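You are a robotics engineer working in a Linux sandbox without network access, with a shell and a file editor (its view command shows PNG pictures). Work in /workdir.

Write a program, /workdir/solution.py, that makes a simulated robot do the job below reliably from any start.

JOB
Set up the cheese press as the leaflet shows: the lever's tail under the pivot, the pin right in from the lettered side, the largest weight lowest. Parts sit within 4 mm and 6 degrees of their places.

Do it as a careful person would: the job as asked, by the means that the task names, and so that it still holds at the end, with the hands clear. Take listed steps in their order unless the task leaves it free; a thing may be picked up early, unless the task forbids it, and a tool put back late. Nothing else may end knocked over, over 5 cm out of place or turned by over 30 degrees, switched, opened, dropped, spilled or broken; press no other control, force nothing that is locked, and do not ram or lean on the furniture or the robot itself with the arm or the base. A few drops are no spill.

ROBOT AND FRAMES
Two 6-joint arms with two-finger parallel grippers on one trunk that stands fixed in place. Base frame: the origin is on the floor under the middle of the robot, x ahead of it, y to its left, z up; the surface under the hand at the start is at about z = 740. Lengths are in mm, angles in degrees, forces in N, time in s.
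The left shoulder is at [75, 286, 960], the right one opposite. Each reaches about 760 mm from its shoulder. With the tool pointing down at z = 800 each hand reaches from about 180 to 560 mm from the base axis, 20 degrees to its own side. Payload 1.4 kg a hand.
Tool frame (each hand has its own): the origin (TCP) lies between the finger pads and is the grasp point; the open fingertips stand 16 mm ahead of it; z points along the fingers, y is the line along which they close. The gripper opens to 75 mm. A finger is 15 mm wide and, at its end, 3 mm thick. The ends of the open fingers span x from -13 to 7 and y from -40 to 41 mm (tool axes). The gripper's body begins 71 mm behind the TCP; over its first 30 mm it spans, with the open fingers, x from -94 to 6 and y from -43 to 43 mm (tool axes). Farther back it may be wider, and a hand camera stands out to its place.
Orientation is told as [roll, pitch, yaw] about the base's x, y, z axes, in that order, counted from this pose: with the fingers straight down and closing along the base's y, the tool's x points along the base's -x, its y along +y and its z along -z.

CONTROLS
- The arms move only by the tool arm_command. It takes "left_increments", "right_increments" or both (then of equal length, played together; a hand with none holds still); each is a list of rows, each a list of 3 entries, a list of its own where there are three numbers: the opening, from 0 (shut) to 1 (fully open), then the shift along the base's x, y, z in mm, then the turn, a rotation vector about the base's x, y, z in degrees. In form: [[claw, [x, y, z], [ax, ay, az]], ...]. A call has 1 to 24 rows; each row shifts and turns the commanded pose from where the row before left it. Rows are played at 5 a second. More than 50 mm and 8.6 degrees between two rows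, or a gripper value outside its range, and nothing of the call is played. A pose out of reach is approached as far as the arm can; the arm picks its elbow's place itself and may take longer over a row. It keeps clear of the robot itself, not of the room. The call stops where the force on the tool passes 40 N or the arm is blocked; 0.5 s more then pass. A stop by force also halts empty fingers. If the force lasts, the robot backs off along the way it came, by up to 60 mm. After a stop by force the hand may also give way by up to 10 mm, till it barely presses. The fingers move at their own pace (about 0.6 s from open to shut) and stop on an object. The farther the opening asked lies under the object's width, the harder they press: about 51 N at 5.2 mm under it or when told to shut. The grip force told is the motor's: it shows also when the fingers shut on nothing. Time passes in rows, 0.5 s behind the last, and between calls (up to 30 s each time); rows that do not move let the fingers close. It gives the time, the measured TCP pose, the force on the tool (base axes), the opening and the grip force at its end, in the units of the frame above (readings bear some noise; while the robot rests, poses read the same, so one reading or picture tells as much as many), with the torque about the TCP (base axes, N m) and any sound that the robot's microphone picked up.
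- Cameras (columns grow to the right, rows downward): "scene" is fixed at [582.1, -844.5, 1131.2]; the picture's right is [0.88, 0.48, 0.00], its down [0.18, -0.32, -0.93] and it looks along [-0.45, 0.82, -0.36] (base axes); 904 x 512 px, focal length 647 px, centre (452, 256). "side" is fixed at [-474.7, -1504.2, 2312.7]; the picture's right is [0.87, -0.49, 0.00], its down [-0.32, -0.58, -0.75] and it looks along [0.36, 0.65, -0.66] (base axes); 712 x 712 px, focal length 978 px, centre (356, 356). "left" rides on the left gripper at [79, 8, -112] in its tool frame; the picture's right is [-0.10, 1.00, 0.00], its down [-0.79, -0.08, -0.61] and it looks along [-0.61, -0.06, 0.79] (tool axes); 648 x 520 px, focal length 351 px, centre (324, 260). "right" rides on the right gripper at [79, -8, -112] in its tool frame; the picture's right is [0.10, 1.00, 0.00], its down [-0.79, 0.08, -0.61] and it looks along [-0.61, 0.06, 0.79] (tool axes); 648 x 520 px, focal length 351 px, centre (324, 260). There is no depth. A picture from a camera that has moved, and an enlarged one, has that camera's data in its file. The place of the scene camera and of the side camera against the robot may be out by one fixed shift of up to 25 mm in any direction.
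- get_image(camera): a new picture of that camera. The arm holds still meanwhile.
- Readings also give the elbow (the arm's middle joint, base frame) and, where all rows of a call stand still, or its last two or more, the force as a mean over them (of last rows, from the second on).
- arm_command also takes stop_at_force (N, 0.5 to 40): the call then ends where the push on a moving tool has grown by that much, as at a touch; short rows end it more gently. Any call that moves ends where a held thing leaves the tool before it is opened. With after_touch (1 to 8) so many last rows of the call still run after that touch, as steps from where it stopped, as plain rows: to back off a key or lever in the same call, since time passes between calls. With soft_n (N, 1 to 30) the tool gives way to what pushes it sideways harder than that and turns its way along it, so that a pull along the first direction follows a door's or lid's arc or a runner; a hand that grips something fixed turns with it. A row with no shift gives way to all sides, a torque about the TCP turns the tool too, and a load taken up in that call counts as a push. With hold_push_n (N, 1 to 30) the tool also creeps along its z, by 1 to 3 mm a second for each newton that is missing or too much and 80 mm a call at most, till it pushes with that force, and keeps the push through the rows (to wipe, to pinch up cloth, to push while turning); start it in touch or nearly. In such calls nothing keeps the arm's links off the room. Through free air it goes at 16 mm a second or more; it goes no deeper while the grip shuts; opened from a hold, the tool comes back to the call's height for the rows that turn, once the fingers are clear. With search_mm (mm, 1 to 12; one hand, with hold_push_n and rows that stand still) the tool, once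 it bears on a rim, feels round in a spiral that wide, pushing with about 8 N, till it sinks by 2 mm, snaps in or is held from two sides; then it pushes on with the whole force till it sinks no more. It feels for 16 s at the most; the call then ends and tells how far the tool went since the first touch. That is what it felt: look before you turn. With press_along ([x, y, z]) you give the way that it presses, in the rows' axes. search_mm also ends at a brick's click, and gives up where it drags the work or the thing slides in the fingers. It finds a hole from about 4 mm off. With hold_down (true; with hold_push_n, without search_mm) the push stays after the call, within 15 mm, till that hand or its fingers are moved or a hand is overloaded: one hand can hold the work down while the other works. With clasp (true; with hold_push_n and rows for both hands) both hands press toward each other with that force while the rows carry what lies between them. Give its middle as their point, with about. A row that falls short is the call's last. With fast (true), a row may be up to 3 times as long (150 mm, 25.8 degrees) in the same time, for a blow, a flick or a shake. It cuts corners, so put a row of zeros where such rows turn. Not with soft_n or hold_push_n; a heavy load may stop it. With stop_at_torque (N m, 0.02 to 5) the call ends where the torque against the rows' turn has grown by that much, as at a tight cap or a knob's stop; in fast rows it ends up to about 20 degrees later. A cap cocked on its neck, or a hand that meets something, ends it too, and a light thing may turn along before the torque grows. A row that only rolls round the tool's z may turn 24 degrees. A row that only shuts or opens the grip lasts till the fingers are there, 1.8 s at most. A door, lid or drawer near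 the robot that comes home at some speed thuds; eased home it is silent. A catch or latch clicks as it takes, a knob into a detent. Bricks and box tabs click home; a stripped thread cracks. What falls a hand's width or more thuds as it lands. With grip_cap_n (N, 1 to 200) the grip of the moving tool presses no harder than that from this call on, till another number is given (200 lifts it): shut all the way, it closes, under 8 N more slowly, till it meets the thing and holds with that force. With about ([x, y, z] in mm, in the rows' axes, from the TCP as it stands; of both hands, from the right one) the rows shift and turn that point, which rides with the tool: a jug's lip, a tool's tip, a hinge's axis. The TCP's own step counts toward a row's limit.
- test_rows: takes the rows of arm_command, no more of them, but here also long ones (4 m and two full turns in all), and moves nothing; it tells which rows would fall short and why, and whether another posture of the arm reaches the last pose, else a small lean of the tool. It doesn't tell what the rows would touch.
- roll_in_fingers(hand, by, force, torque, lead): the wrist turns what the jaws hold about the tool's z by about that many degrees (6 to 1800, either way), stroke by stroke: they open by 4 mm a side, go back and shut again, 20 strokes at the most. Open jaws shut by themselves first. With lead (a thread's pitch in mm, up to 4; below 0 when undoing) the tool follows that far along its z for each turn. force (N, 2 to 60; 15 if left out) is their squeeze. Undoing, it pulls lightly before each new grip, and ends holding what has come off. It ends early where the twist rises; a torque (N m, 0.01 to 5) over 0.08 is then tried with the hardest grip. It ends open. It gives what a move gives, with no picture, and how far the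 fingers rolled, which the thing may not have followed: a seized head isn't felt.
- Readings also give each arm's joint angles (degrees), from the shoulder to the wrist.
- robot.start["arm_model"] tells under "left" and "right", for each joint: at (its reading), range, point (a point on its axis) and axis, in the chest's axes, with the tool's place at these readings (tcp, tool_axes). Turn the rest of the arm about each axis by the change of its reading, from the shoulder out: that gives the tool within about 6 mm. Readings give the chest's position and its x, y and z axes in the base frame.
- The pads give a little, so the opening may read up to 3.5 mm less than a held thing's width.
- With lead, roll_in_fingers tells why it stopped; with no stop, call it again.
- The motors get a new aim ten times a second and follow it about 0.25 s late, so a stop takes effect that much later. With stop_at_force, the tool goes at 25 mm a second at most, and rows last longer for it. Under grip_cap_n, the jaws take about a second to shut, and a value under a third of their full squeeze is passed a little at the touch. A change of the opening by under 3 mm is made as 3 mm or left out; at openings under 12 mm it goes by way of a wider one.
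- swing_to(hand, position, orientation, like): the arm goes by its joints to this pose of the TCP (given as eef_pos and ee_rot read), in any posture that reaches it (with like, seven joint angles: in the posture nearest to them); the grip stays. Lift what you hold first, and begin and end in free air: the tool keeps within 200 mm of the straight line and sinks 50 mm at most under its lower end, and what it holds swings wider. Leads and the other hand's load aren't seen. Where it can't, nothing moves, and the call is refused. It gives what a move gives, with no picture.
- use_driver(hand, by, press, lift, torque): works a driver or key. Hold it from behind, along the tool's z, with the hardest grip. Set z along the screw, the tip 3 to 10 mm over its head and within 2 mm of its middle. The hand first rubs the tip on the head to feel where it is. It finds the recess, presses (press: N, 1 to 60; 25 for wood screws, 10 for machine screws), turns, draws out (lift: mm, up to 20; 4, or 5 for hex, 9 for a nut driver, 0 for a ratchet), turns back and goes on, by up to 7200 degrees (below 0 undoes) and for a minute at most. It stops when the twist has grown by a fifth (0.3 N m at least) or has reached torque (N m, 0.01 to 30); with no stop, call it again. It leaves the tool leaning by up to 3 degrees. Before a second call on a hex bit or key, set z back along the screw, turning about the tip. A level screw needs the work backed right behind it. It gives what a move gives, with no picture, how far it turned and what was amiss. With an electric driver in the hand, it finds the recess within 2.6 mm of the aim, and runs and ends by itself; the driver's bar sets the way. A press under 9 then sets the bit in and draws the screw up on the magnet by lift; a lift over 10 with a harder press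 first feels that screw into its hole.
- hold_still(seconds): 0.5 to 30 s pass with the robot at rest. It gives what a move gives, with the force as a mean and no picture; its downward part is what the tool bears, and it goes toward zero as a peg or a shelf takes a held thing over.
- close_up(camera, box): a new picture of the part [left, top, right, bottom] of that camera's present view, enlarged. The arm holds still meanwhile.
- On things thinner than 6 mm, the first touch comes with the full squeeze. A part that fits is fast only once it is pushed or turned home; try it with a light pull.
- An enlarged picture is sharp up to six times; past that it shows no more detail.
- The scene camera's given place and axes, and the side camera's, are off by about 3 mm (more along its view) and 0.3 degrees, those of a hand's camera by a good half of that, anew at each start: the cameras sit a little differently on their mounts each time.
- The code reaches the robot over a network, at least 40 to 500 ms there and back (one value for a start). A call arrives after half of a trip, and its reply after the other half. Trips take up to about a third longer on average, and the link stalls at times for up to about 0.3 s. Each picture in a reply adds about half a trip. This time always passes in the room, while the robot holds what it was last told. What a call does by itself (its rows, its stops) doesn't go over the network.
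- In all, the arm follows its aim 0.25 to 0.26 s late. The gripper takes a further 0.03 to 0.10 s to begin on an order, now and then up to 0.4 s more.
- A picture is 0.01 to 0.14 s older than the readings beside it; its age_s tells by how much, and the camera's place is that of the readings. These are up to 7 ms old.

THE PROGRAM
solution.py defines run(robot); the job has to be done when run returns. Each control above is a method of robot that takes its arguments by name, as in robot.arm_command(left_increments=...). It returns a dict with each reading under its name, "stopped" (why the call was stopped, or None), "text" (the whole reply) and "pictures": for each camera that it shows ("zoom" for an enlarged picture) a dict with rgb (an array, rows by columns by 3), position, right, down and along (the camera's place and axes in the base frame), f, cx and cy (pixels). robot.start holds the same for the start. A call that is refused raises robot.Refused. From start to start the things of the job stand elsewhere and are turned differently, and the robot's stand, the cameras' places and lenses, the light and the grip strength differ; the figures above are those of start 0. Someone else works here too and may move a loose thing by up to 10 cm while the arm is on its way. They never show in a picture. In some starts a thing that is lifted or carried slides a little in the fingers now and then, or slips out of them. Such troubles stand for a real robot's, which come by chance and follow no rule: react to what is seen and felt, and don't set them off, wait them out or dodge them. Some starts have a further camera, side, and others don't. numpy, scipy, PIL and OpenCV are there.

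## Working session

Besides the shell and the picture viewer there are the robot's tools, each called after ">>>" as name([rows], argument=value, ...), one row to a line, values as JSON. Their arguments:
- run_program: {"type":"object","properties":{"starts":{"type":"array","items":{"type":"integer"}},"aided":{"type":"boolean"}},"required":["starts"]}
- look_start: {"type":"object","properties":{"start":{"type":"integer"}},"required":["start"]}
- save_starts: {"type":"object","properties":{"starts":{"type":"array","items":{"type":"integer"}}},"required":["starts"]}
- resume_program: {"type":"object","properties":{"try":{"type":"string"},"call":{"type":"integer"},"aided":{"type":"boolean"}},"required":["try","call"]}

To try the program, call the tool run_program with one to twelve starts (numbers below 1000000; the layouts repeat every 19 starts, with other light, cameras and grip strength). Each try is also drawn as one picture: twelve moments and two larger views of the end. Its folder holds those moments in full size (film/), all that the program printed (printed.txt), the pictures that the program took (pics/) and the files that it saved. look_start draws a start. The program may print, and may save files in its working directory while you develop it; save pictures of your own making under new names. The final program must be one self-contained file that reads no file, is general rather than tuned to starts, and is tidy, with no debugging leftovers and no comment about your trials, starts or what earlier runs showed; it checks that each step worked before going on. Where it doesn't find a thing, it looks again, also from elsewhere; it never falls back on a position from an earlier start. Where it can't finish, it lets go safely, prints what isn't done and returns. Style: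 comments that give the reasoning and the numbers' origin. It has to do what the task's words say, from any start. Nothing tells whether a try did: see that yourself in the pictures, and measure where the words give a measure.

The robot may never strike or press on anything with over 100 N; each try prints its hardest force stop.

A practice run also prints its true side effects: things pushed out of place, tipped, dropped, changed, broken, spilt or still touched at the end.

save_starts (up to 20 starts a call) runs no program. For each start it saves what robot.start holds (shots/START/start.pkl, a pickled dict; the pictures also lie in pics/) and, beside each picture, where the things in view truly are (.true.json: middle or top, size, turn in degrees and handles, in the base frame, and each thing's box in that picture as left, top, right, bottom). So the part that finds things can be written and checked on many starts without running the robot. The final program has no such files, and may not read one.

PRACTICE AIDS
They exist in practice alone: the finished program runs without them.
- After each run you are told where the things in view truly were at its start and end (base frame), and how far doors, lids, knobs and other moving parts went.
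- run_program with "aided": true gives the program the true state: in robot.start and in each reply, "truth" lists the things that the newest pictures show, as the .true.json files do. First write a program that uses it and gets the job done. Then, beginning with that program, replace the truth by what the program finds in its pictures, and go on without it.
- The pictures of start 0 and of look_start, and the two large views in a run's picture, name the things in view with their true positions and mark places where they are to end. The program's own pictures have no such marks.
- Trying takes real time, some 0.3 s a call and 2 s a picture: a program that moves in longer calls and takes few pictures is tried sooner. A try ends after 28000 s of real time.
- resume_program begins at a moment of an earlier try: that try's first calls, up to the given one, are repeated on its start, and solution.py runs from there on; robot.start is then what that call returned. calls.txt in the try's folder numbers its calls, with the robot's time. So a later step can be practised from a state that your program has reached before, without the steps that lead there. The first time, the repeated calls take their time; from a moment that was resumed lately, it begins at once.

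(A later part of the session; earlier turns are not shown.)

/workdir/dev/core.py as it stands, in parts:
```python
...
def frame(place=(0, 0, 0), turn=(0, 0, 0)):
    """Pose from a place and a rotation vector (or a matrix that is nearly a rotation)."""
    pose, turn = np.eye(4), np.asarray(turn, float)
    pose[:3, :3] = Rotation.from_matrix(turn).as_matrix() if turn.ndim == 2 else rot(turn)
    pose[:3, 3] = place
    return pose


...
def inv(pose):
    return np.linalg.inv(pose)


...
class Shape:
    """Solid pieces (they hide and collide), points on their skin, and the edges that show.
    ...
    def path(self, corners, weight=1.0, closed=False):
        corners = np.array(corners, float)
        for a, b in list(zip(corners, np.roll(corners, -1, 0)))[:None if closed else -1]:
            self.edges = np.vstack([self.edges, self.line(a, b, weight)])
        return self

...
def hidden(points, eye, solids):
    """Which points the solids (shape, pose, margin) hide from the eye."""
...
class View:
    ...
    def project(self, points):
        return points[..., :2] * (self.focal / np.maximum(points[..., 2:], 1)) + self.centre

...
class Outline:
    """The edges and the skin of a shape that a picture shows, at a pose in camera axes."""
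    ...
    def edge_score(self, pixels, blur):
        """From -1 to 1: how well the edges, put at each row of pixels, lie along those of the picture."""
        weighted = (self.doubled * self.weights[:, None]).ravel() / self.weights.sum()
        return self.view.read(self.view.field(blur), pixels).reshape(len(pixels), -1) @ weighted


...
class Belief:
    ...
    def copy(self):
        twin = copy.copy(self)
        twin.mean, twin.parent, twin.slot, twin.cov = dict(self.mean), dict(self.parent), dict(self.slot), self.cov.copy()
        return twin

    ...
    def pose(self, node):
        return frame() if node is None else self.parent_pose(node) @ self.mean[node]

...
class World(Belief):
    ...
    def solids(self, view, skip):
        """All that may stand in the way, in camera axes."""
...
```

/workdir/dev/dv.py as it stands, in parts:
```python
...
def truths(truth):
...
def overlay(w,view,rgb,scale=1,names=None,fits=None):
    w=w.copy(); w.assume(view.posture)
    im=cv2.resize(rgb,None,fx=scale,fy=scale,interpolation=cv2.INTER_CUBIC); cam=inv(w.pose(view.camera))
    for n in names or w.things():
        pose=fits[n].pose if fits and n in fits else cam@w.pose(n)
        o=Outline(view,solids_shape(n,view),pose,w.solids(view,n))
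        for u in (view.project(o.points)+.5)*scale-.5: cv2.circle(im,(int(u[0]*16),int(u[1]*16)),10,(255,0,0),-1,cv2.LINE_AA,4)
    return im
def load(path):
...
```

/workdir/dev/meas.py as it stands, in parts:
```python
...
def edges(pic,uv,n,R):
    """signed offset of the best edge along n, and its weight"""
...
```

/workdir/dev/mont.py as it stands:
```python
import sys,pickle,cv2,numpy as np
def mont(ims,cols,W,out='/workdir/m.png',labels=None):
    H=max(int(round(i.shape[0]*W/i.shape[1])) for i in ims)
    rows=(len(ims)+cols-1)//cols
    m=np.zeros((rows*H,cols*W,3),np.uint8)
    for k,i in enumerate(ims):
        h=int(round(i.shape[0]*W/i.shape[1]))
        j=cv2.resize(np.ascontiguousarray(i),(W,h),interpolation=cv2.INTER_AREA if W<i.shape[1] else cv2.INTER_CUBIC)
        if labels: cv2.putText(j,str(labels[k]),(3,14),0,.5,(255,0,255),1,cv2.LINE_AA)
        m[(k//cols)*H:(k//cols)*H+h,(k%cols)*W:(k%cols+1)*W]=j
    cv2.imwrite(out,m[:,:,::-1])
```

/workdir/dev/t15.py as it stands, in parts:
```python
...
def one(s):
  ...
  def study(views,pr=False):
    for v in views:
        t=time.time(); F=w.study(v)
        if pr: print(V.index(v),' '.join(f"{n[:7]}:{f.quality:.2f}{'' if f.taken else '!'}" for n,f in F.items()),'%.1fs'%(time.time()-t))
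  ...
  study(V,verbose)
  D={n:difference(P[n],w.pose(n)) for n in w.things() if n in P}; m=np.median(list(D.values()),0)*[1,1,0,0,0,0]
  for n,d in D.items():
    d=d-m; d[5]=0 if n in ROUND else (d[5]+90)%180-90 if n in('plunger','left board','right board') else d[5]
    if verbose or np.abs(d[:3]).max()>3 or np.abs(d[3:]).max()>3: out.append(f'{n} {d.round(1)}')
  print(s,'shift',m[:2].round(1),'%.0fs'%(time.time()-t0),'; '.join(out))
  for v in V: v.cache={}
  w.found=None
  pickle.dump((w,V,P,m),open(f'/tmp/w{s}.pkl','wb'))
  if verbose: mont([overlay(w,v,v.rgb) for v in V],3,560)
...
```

```bash
cd /workdir
cd dev; cat > t22.py <<'EOF'
from dv import *
from scipy.optimize import minimize
np.set_printoptions(suppress=True,precision=1)
D=[]
for s in (0,2,6,8,17,18):
    w,V,P,m=pickle.load(open(f'/tmp/w{s}.pkl','rb'))
    for v in V:
        w.study(v); D.append((v,inv(w.pose(v.camera))@frame(m[:3])@P['leaflet'],w.solids(v,'leaflet')))
def sc(p,blur):
    s=Shape().path([[p[0],-p[4],p[1]],[p[0],p[4],p[1]],[p[2],p[4],p[3]],[p[2],-p[4],p[3]]],closed=True); s.skin=s.edges[::50,:3]; t=0
    for v,T,so in D:
        o=Outline(v,s,T,so,60)
        if o.length>40: t+=o.edge_score(v.project(o.points)[None],blur)[0]*o.length
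    return -t/1e4
p=np.array([0,5,150,263,210.])
for blur,st in ((4,8),(2,3)):
    r=minimize(sc,p,args=(blur,),method='Nelder-Mead',options=dict(initial_simplex=np.vstack([p,p+np.eye(5)*st]),maxfev=50)); p=r.x; print(p,r.fun)
ims=[]
for s,k in ((0,8),(0,2),(1,8),(17,6)):
    w,V,P,m=pickle.load(open(f'/tmp/w{s}.pkl','rb')); v=V[k]; w.study(v); im=v.rgb.copy(); H,W=im.shape[:2]
    uv=np.stack(np.meshgrid(np.arange(W),np.arange(H)),-1).reshape(-1,2); pts=np.c_[(uv-v.centre)/v.focal,np.ones(len(uv))]*3000
    for so in w.solids(v,None)[-5:]:
        mk=hidden(pts,np.zeros(3),[(so[0],so[1],0)]).reshape(H,W).astype(np.uint8); im[cv2.morphologyEx(mk,cv2.MORPH_GRADIENT,np.ones((2,2),np.uint8))>0]=(255,0,0)
    ims.append(im)
mont(ims,2,700)
EOF
OMP_NUM_THREADS=1 python3 t22.py
```

```text
[  0.1   4.4 151.2 263.5 210.1] -1.3342459469347794
[  0.1   4.  151.  264.3 210.1] -1.3270858972426154
```

View /workdir/m.png

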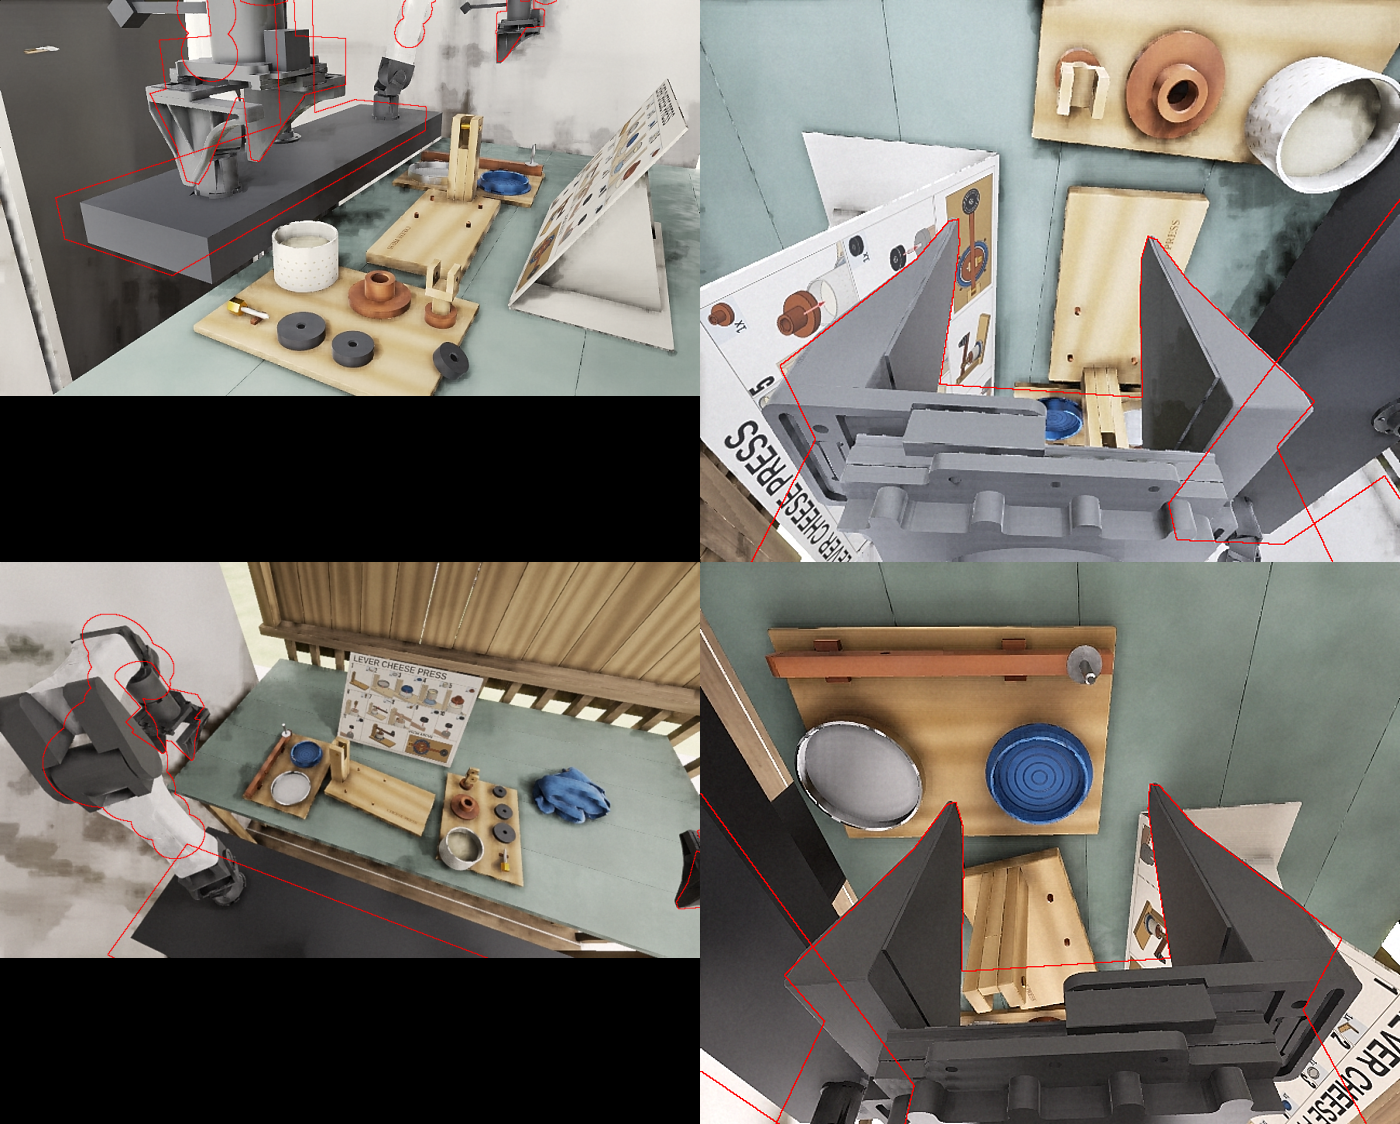

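```bash
cd /workdir; ls; wc -l src/*.py dev/*.py
```

```text
build.py
dev
m.png
pics
runs
shots
show_truth.py
solution.py
src
start0
   263 src/a_geometry.py
   165 src/b_models.py
    75 src/c_chain.py
   195 src/d_view.py
   174 src/e_belief.py
   116 src/f_world.py
   988 dev/core.py
    32 dev/dv.py
    35 dev/explore.py
    72 dev/geo.py
   158 dev/meas.py
    11 dev/mont.py
    14 dev/t1.py
    12 dev/t10.py
    15 dev/t11.py
    11 dev/t12.py
     6 dev/t13.py
     8 dev/t14.py
    36 dev/t15.py
    19 dev/t16.py
    37 dev/t17.py
    18 dev/t18.py
     8 dev/t19.py
    11 dev/t2.py
     8 dev/t20.py
    12 dev/t21.py
    25 dev/t22.py
    31 dev/t3.py
    38 dev/t4.py
    17 dev/t5.py
     6 dev/t6.py
    37 dev/t7.py
    18 dev/t8.py
     8 dev/t9.py
  2679 total
```

```bash
cd /workdir; cat src/a_geometry.py
```

```text
"""Set up the lever cheese press in the order of its leaflet.

Every thing has a solid model.  One Kalman filter holds the poses of the things and the errors of
both arms, and corrects them from the edges in each picture.  Grips and ways are searched with the
arm's kinematics and the same models.  Lengths are in mm, angles in degrees; a pose is a 4 x 4 matrix.
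"""
import copy
from functools import cached_property, lru_cache

import cv2
import numpy as np
from scipy.linalg import block_diag
from scipy.spatial import ConvexHull
from scipy.spatial.transform import Rotation

X, Y, Z = np.eye(3)
HANDS = ('left', 'right')
TABLE = 740.0                       # height of the table top, from the task
DOWN = np.diag([-1.0, 1.0, -1.0])   # tool axes at roll = pitch = yaw = 0, from the task


class Failure(Exception):
    """A step did not work."""


# ---------------------------------------------------------------------------------------- geometry

def rot(vector):
    return Rotation.from_rotvec(vector, degrees=True).as_matrix()


def rotvec(pose):
    return Rotation.from_matrix(pose[..., :3, :3]).as_rotvec(degrees=True)


def frame(place=(0, 0, 0), turn=(0, 0, 0)):
    """Pose from a place and a rotation vector (or a matrix that is nearly a rotation)."""
    pose, turn = np.eye(4), np.asarray(turn, float)
    pose[:3, :3] = Rotation.from_matrix(turn).as_matrix() if turn.ndim == 2 else rot(turn)
    pose[:3, 3] = place
    return pose


def hinge(point, axis, angles):
    """Poses that turn about a line by each of the angles."""
    k = np.cross(np.eye(3), axis)
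    a = np.radians(np.asarray(angles, float))[..., None, None]
    poses = np.zeros(a.shape[:-2] + (4, 4))
    poses[..., :3, :3] = np.eye(3) + np.sin(a) * k + (1 - np.cos(a)) * (k @ k)
    poses[..., :3, 3] = point - poses[..., :3, :3] @ point
    poses[..., 3, 3] = 1
    return poses


def spin(angles):
    return hinge(np.zeros(3), Z, angles)


def inv(pose):
    return np.linalg.inv(pose)


def apply(pose, points):
    points = np.asarray(points, float)
    offset = pose[..., :3, 3] if points.ndim == 1 else pose[..., None, :3, 3]
    return points @ np.swapaxes(pose[..., :3, :3], -1, -2) + offset


def norm(vectors):
    return np.linalg.norm(vectors, axis=-1)


def unit(vectors):
    vectors = np.asarray(vectors, float)
    return vectors / np.maximum(norm(vectors), 1e-12)[..., None]


def wrap(angles):
    return (angles + 180) % 360 - 180


def angle_about(axis, u, v):
    """Turn about the axis that brings u towards v."""
    sine = np.cross(u, v) @ axis
    return np.degrees(np.arctan2(sine, (u * v).sum(-1) - (u @ axis) * (v @ axis)))


def yaw_of(pose):
    return np.degrees(np.arctan2(pose[1, 0], pose[0, 0]))


def tilt_of(pose):
    return np.degrees(np.arccos(np.clip(pose[2, 2], -1, 1)))


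def least_turn(u, v):
    """The smallest rotation that brings direction u onto direction v."""
    axis = unit(np.cross(u, v))
    return rot(axis * angle_about(axis, np.asarray(u, float), np.asarray(v, float)))


def nudged(pose, change):
    """The pose shifted and turned about its own origin, both in its parent's axes."""
    return frame(pose[:3, 3] + change[:3], rot(change[3:]) @ pose[:3, :3])


def difference(a, b):
    """The change that nudges pose a into pose b."""
    return np.r_[b[:3, 3] - a[:3, 3], rotvec(b @ inv(a))]


def between(a, b, share):
    return nudged(a, share * difference(a, b))


def raised(pose, height):
    return frame(Z * height) @ pose


def twist_map(point, axes):
    """Maps a small shift and turn about a point, in these axes, to a twist about the origin."""
    turn = np.radians(axes)
    return np.block([[axes, np.cross(point, turn.T).T], [np.zeros((3, 3)), turn]])


def spaced(low, high, step):
    return np.linspace(low, high, int(np.ceil(abs(high - low) / step)) + 1)


def circle(radius, z, step):
    a = spaced(0, 2 * np.pi, step / max(radius, step))[:-1]
    return np.c_[radius * np.cos(a), radius * np.sin(a), np.full(len(a), z)]


UPRIGHT, ALONG_X, ALONG_Y = frame(), frame(turn=90 * Y), frame(turn=-90 * X)


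class Shape:
    """Solid pieces (they hide and collide), points on their skin, and the edges that show.

    An edge has a weight: 1 for a rim or an outline, less for a crease or a foot in its own shadow.
    """
    FINE = 0.4      # edge points lie this far apart: about a pixel of a hand camera at the fingers
    COARSE = 5.0    # skin points lie this far apart

    def __init__(self):
        self.hulls, self.tubes, self.sides = [], [], []
        self.skin = np.zeros((0, 3))
        self.edges = np.zeros((0, 7))   # point, tangent, weight

    @cached_property
    def middle(self):
        return (self.skin.min(0) + self.skin.max(0)) / 2

    @cached_property
    def radius(self):
        return norm(self.skin - self.middle).max()

    @cached_property
    def paint(self):
        """Points that have the thing's colour."""
        return self.skin

    def hull(self, corners):
        self.hulls.append(np.unique(ConvexHull(corners).equations.round(4), axis=0))
        self.skin = np.vstack([self.skin, corners])
        return self

    def box(self, low, high, step=COARSE):
        self.hulls.append(np.c_[np.vstack([-np.eye(3), np.eye(3)]), np.r_[low, np.negative(high)]])
        grid = np.stack(np.meshgrid(*(spaced(a, b, step) for a, b in zip(low, high))), -1).reshape(-1, 3)
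        self.skin = np.vstack([self.skin, grid[((grid == low) | (grid == high)).any(1)]])
        return self

    def tube(self, inner, outer, z0, z1, at=UPRIGHT):
        self.tubes.append((inv(at), inner, outer, z0, z1))
        rings = [circle(r, z, self.COARSE) for r in spaced(inner, outer, 2 * self.COARSE) for z in (z0, z1)]
        rings += [circle(outer, z, self.COARSE) for z in spaced(z0, z1, 2 * self.COARSE)[1:-1]]
        self.skin = np.vstack([self.skin, apply(at, np.vstack(rings))])
        return self

    def path(self, corners, weight=1.0, closed=False):
        corners = np.array(corners, float)
        for a, b in list(zip(corners, np.roll(corners, -1, 0)))[:None if closed else -1]:
            self.edges = np.vstack([self.edges, self.line(a, b, weight)])
        return self

    def ring(self, radius, z, weight=1.0, at=UPRIGHT):
        points = circle(radius, z, self.FINE)
        tangents = unit(np.cross(Z, points)) @ at[:3, :3].T
        self.edges = np.vstack([self.edges, np.c_[apply(at, points), tangents, np.full(len(points), weight)]])
        return self

    def side(self, r0, z0, r1, z1, at=UPRIGHT):
        """The outline of a cylinder or cone, which depends on the eye."""
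        self.sides.append((at, r0, z0, r1, z1))
        return self

    def drum(self, inner, outer, z0, z1, foot=0.3, at=UPRIGHT):
        self.tube(inner, outer, z0, z1, at).side(outer, z0, outer, z1, at).ring(outer, z1, 1.0, at)
        return self.ring(outer, z0, foot, at) if foot else self

    def line(self, a, b, weight):
        share = spaced(0, 1, self.FINE / norm(b - a))[1:-1, None]
        return np.c_[a + share * (b - a), np.tile(np.r_[unit(b - a), weight], (len(share), 1))]

    def edges_from(self, eye):
        edges = [self.edges]
        for at, r0, z0, r1, z1 in self.sides:
            x, y, z = apply(inv(at), eye)
            cosine = (r0 + (r1 - r0) * (z - z0) / (z1 - z0)) / max(np.hypot(x, y), 1e-6)
            if abs(cosine) < 1:
                for a in np.arctan2(y, x) + np.arccos(cosine) * np.array([1, -1]):
                    out = np.array([np.cos(a), np.sin(a), 0])
                    edges.append(self.line(apply(at, r0 * out + z0 * Z), apply(at, r1 * out + z1 * Z), 1.0))
        return np.vstack(edges)

    def hides(self, points, eye, grow=-0.3):
        """Which lines of sight pass through the solid; shrunk a little, it leaves its own edges free."""
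        rays, hidden = eye - points, np.zeros(len(points), bool)
        for planes in self.hulls:
            slope = rays @ planes[:, :3].T + 1e-9
            cut = (grow - points @ planes[:, :3].T - planes[:, 3]) / slope
            enter, leave = np.where(slope < 0, cut, 0).max(1), np.where(slope > 0, cut, 1).min(1)
            hidden |= enter.clip(0) < leave.clip(None, 1)
        for into, inner, outer, z0, z1 in self.tubes:
            p, v = apply(into, points), rays @ into[:3, :3].T + 1e-9
            cuts = (np.array([[z0 - grow], [z1 + grow]]) - p[:, 2]) / v[:, 2]
            enter, leave = cuts.min(0).clip(0), cuts.max(0).clip(None, 1)
            p, v = p[:, :2], v[:, :2]
            nearest = np.clip(-(p * v).sum(1) / (v * v).sum(1), enter, np.maximum(enter, leave))
            radii = norm(p + np.array([nearest, enter, leave])[..., None] * v)
            hidden |= (enter < leave) & (radii[0] < outer + grow) & (radii.max(0) > inner - grow * (inner > 0))
        return hidden

    def distance(self, points):
        """Distance of points from the solid, negative inside (exact for boxes and tubes)."""
        gaps = [points @ planes[:, :3].T + planes[:, 3] for planes in self.hulls]
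        for into, inner, outer, z0, z1 in self.tubes:
            p = apply(into, points)
            r = np.hypot(p[:, 0], p[:, 1])
            radial = np.maximum(inner - r, r - outer) if inner else r - outer
            gaps.append(np.c_[radial, np.maximum(z0 - p[:, 2], p[:, 2] - z1)])
        return np.min([norm(g.clip(0)) + g.max(1).clip(None, 0) for g in gaps], 0)


class Balls:
    """A solid made of balls (x, y, z, radius), for the parts of the robot."""

    def __init__(self, balls):
        self.centres, self.radii = balls[:, :3], balls[:, 3]
        self.middle = self.centres.mean(0)
        self.radius = (norm(self.centres - self.middle) + self.radii).max()

    def hides(self, points, eye, grow):
        rays, offsets = (points - eye)[:, None], self.centres - eye
        share = ((rays * offsets).sum(-1) / (rays * rays).sum(-1)).clip(0, 1)
        return (norm(share[..., None] * rays - offsets) < self.radii + grow).any(1)

    def distance(self, points):
        return (norm(points[:, None] - self.centres) - self.radii).min(1)
```

```bash
cd /workdir; cat src/b_models.py src/c_chain.py
```

```text
# ------------------------------------------------------------------------------------------ models
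# All sizes of the kit and of the hand were measured in enlarged pictures.  A thing's origin is the
# middle of its foot, unless its function says otherwise.

def rectangle(x0, x1, y, z):
    return [[x0, -y, z], [x1, -y, z], [x1, y, z], [x0, y, z]]


def base_shape():
    """Origin on the table under the mold's axis; x runs along the lever, the lettered side is -y."""
    s = Shape().box([-110, -75, 0], [210, 75, 22], 12)
    s.path(rectangle(-110, 210, 75, 21.5), closed=True).path(rectangle(-110, 210, 75, 0.5), 0.3, True)
    # The post: its slot is 18 wide, begins at z = 127 and has a back wall at x = -98.
    s.box([-110, -24.5, 22], [-70, 24.5, 127], 10).box([-110, -9, 127], [-98, 9, 185], 10)
    s.box([-110, -24.5, 127], [-70, -9, 185], 10).box([-110, 9, 127], [-70, 24.5, 185], 10)
    half = [(-110, 24.5), (-70, 24.5), (-70, 9), (-98, 9)]
    s.path([[x, y, 185] for x, y in half] + [[x, -y, 185] for x, y in half[::-1]], closed=True)
    s.path([[-70, -9, 127], [-70, 9, 127]])
    pivot = frame([-83, 0, 168.5]) @ ALONG_Y
    s.tube(0, 5, -26.5, 26.5, pivot).side(5, -9, 5, 9, pivot)
    for sign in (1, -1):
        s.ring(5, sign * 26.3, 1.0, pivot)
        for x, y in half[:3]:
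            s.path([[x, sign * y, 22], [x, sign * y, 185]], 1.0 if y > 9 else 0.5)
        for x in (-47.4, 47.4):
            peg = frame([x, sign * 47.4, 0])
            s.tube(0, 4, 22, 31, peg).side(4, 22, 4, 30.5, peg).ring(4, 22, 1.0, peg).ring(3.5, 31, 0.5, peg)
    return s


def pan_shape():
    s = Shape().drum(59, 62.2, 3, 18).tube(0, 59.5, 0, 4)
    return s.ring(59.3, 17.7).ring(59, 4, 0.3)


def plate_shape():
    s = Shape().drum(0, 57.5, 0, 5).drum(48, 51, 5, 20)
    return s.ring(48.3, 19.7, 0.6).ring(48, 5, 0.3)


def mold_shape():
    """The curd fills it up to z = 44."""
    s = Shape().drum(43, 46.7, 0, 68).tube(0, 44, 0, 44)
    return s.ring(43, 67, 0.7).ring(43, 44, 0.3)


def follower_shape():
    return Shape().drum(0, 42, 0, 12).drum(11.5, 20, 12, 36).ring(11.5, 34.5).ring(13, 36, 0.3)


def plunger_shape():
    """The lever passes along x; the holes lie along y at z = 62."""
    s = Shape().drum(0, 11, 0, 38).box([-14, -17, 38], [14, 17, 50])
    s.box([-14, -17, 50], [14, -8.7, 76]).box([-14, 8.7, 50], [14, 17, 76])
    half = [(17, 38), (17, 76), (8.7, 76), (8.7, 50)]
    fork = half + [(-y, z) for y, z in half[::-1]]
    for x in (-14, 14):
        s.path([[x, y, z] for y, z in fork], closed=True)
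    for y, z in fork:
        s.path([[-14, y, z], [14, y, z]])
    for y in (-17, -8.7, 8.7, 17):
        s.ring(4.3, y, 1.5, frame([0, 0, 62]) @ ALONG_Y)
    return s


def lever_shape():
    """Origin under its hole, x from the tail to the spike."""
    s = Shape().box([-97, -8, 0], [195, 8, 24])
    s.path(rectangle(-93.5, 195, 8, 24), closed=True).path(rectangle(-93.5, 195, 8, 0), 0.5, True)
    for y in (-8, 8):
        s.path([[195, y, 0], [195, y, 24]]).path([[-93.5, y, 0], [-93.5, y, 24]], 0.5)
        s.ring(4.3, y, 1.5, frame([0, 0, 12]) @ ALONG_Y)
    spike = frame([170, 0, 0])
    s.drum(0, 15, 24, 26, 0, spike).tube(0, 4, 26, 74, spike).side(4, 26, 4, 72, spike)
    return s.ring(2.2, 74, 0.3, spike)


def pin_shape():
    """Origin on its axis under the head, x towards the tip; the head's flats face z."""
    a = np.radians(np.arange(0, 360, 60))
    back, front = (np.c_[np.full(6, x), 10.4 * np.cos(a), 10.4 * np.sin(a)] for x in (-18, 0))
    s = Shape().hull(np.vstack([back, front])).path(back, closed=True).path(front, closed=True)
    for p, q in zip(back, front):
        s.path([p, q])
    s.skin = np.vstack([s.skin] + [(back + (x + 18) * X) * [1, 0.99, 0.99] for x in (-15, -12, -9, -6, -3)])
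    s.paint = s.skin[12:]   # the shank is of steel
    return s.tube(0, 3.5, 0, 40, ALONG_X).side(3.5, 0, 3.5, 37, ALONG_X).side(3.5, 37, 1.3, 42, ALONG_X)


def weight_shape(radius):
    return Shape().drum(4.5, radius, 0, 14).ring(4.5, 12.5).ring(6, 14, 0.3)


def board_shape():
    s = Shape().box([-110, -150, 0], [110, 150, 10], 20)
    return s.path(rectangle(-110, 110, 150, 9.7), closed=True).path(rectangle(-110, 110, 150, 0.3), 0.3, True)


def holder_shape():
    """The ring on the right parts board that the plunger may stand in."""
    return Shape().drum(12, 20, 0, 14).ring(12, 14)


def leaflet_shape():
    """Origin under the middle of the sheet's lower edge; the sheet leans back along x."""
    sheet = np.array([[0, -210, 2], [0, 210, 2], [LEAN, 210, 265], [LEAN, -210, 265]], float)
    s = Shape().hull(np.vstack([sheet, [[193, y, 0] for y in (-210, 0, 210)]])).path(sheet, closed=True)
    s.skin = np.array([[LEAN * h, y, 3 + 263 * h] for h in spaced(0.03, 0.97, 0.08) for y in spaced(-203, 203, 30)])
    return s


@lru_cache(maxsize=8)
def hand_shape(opening):
    """What the hand hides and shows, in the tool frame; a finger is a thin triangle with its back towards -x."""
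    s = Shape().box([-100, -45, -100], [10, 45, -64], 40).tube(0, 32, -190, -100, frame([-45, 0, 0]))
    back = [(5.3, 0, 15.8), (-5.6, 0, 15.8), (-19, 0, 0.3), (-29.2, 0, -16), (-42, 0, -35.7)]
    side = [(5.3, 3.2, 13.8), (6.8, 5.6, -7.7), (7.4, 7, -15.7), (9.8, 17.8, -47.7)]
    waist = [back[3], side[2], (7.4, 0, -16), (-29.2, 3, -16)]
    root = [(10, 0, -64), (10, 22.5, -62), (-60, 0, -64), (-60, 22, -64)]
    for sign in (1, -1):
        tip, middle, end, back_edge, side_edge = ((np.array(corners) + Y * opening / 2) * [1, sign, 1]
                                                  for corners in (back[:3] + side[:2], waist, root, back, side))
        s.hull(np.vstack([tip, middle])).hull(np.vstack([middle, end])).path(back_edge).path(side_edge)
    return s


def hand_balls(opening, side):
    """The hand with its camera as balls (x, y, z, radius) in the tool frame."""
    balls = []
    for z in (14, 10, 6, 2, -3, -9, -16, -24, -33, -43, -55):
        half = np.interp(-z, [-14, 10, 55], [1.5, 2.8, 11])
        back = np.interp(-z, [-14, 29, 40, 45], [-9, -52, -72, -96])
        front = np.interp(-z, [-14, 55], [5, 9])
        for x in spaced(back + half, front - half, max(4, 2 * half)):
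            balls += [(x, sign * (opening / 2 + half), z, half) for sign in (1, -1)]
    balls += [(x, y, -80, 18) for x in (-90, -63, -37, -10) for y in (-30, 0, 30)]
    balls += [(-45, 0, z, 33) for z in (-115, -145, -175)] + [(-90, 0, -110, 20)]
    balls += [(x, 4 * side, -125, 8) for x in (0, 15, 30, 45, 60, 72)] + [(89, 9 * side, -123, 18)]
    return np.array(balls, float)


LEAN = 170.0
SPIKE = 170.0   # the spike's place along the lever
WEIGHTS = {'large weight': 29.0, 'medium weight': 24.0, 'small weight': 19.0}
SHAPES = {'base': base_shape(), 'pan': pan_shape(), 'plate': plate_shape(), 'mold': mold_shape(),
          'follower': follower_shape(), 'plunger': plunger_shape(), 'lever': lever_shape(), 'pin': pin_shape(),
          **{name: weight_shape(radius) for name, radius in WEIGHTS.items()},
          'left board': board_shape(), 'right board': board_shape(), 'holder': holder_shape(),
          'leaflet': leaflet_shape()}
ROUND = ('pan', 'plate', 'mold', 'follower', 'holder', *WEIGHTS)
FLOORS = {'left board': (-110, 110, 150, 10), 'right board': (-110, 110, 150, 10), 'base': (-110, 210, 75, 22)}
# The beam that carries both arms and the mast on it, in the chest's axes.
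TRUNK = Shape().box([-110, -450, -160], [110, 450, -95], 200).tube(0, 35, -95, 520, frame([0, 0, 0]))

# Colours as ranges of CIE L, a, b, wide enough for shade and for a camera's cast.  The table
# (a about -9) falls into none of them.
WOOD, GREY = ((35, 100), (-6, 7), (7, 42)), ((30, 100), (-4.5, 5), (-14, 13))
IRON, BROWN = ((8, 80), (-4.5, 5), (-16, 7)), ((12, 88), (5, 45), (3, 55))
BLUE, BRASS = ((8, 80), (-12, 25), (-70, -14)), ((20, 100), (-18, 18), (28, 95))
ANY = ((0, 100), (-128, 128), (-128, 128))
COLOURS = {'base': WOOD, 'pan': GREY, 'plate': BLUE, 'mold': GREY, 'follower': BROWN, 'plunger': WOOD,
           'lever': BROWN, 'pin': BRASS, **{name: IRON for name in WEIGHTS}, 'left board': WOOD,
           'right board': WOOD, 'holder': BROWN, 'leaflet': GREY, 'left': ANY, 'right': ANY}


# -------------------------------------------------------------------------------------- kinematics

class Chain:
    """One arm: a turning base, three parallel joints, and a wrist that swings and rolls."""
    USED = [0, 1, 3, 4, 5, 6]   # the third entry of the readings is no joint

    def __init__(self, model, chest):
        self.points = apply(chest, model['point'])[self.USED]
        self.axes = unit(np.array(model['axis'])[self.USED] @ chest[:3, :3].T)
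        self.zero = np.array(model['at'])[self.USED]
        self.low, self.high = np.array(model['range'])[self.USED].T
        self.home = chest @ frame(model['tcp'], np.transpose(model['tool_axes']))
        # The last two axes meet in the wrist point.
        self.wrist = self.points[5] + self.axes[5] * ((self.points[4] - self.points[5]) @ self.axes[5])

    def links(self, joints):
        """How each link has moved from the model's posture: (..., 6, 4, 4)."""
        turns = np.asarray(joints) - self.zero
        poses = [np.eye(4)]
        for j in range(6):
            poses.append(poses[-1] @ hinge(self.points[j], self.axes[j], turns[..., j]))
        return np.stack(poses[1:], -3)

    def tool(self, joints):
        return self.links(joints)[..., 5, :, :] @ self.home

    def lines(self, joints):
        """A point on each joint's axis, and its direction."""
        links = self.links(joints)
        points, axes = (np.einsum('...jab,jb->...ja', links[..., :3, :3], v) for v in (self.points, self.axes))
        return points + links[..., :3, 3], axes

    def solve(self, poses):
        """Joint angles (elbow up) for tool poses, and how many mm of reach are to spare."""
        p, a = self.points, self.axes
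        change = poses @ inv(self.home)
        wrist = apply(change, self.wrist)
        ahead = np.cross(a[1], Z)
        aside = np.clip((self.wrist - p[0]) @ a[1] / norm((wrist - p[0])[..., :2]), -1, 1)
        base = angle_about(a[0], ahead, wrist - p[0]) - np.degrees(np.arcsin(aside)) * a[0][2]
        change = hinge(p[0], a[0], -base) @ change
        last = change[..., :3, :3] @ a[5]
        swing = np.degrees(np.arcsin(np.clip(last @ a[1], -1, 1)) - np.arcsin(a[5] @ a[1]))
        swing = swing * np.sign(np.cross(a[4], a[5]) @ a[1])
        swung = hinge(p[4], a[4], swing)
        pitch = angle_about(a[1], swung[..., :3, :3] @ a[5], last)
        pitched = hinge(p[3], a[1], pitch)
        rest = inv(pitched @ swung) @ change
        roll = angle_about(a[5], a[4], rest[..., :3, :3] @ a[4])
        span = apply(change, self.wrist) - apply(pitched, self.wrist) + p[3] - p[1]
        upper, fore = p[2] - p[1], p[3] - p[2]
        cosine = (norm(span) ** 2 - upper @ upper - fore @ fore) / (2 * norm(upper) * norm(fore))
        elbow = np.degrees(np.arccos(np.clip(cosine, -1, 1))) - angle_about(a[1], upper, fore)
        shoulder = angle_about(a[1], apply(hinge(p[2], a[1], elbow), p[3]) - p[1], span)
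        joints = self.zero + np.stack([base, shoulder, elbow, pitch - shoulder - elbow, swing, roll], -1)
        middle = (self.low + self.high) / 2
        return wrap(joints - middle) + middle, norm(upper) + norm(fore) - norm(span)

    def freedom(self, joints):
        """Degrees to the nearest joint limit."""
        return np.minimum(joints - self.low, self.high - joints).min(-1)

    def balls(self, joints):
        """Upper arm, forearm and wrist motors as balls (..., n, 4); sizes as seen in the pictures."""
        links = self.links(joints)
        p = [apply(links[..., j, :, :], self.points[j]) for j in range(6)]
        wrist = apply(links[..., 4, :, :], self.wrist)
        centres = [p[1] + (p[2] - p[1]) * t for t in (0.4, 0.6, 0.8, 1)]
        centres += [p[2] + (p[3] - p[2]) * t for t in (0.2, 0.4, 0.6, 0.8, 1)]
        centres += [(p[3] + p[4]) / 2, p[4] + (p[4] - wrist) * 0.5, wrist]
        centres = np.stack(centres, -2)
        radii = np.array([35, 35, 40, 55, 45, 32, 32, 35, 45, 40, 42, 35.0])
        return np.concatenate([centres, np.broadcast_to(radii[:, None], centres.shape[:-1] + (1,))], -1)
```

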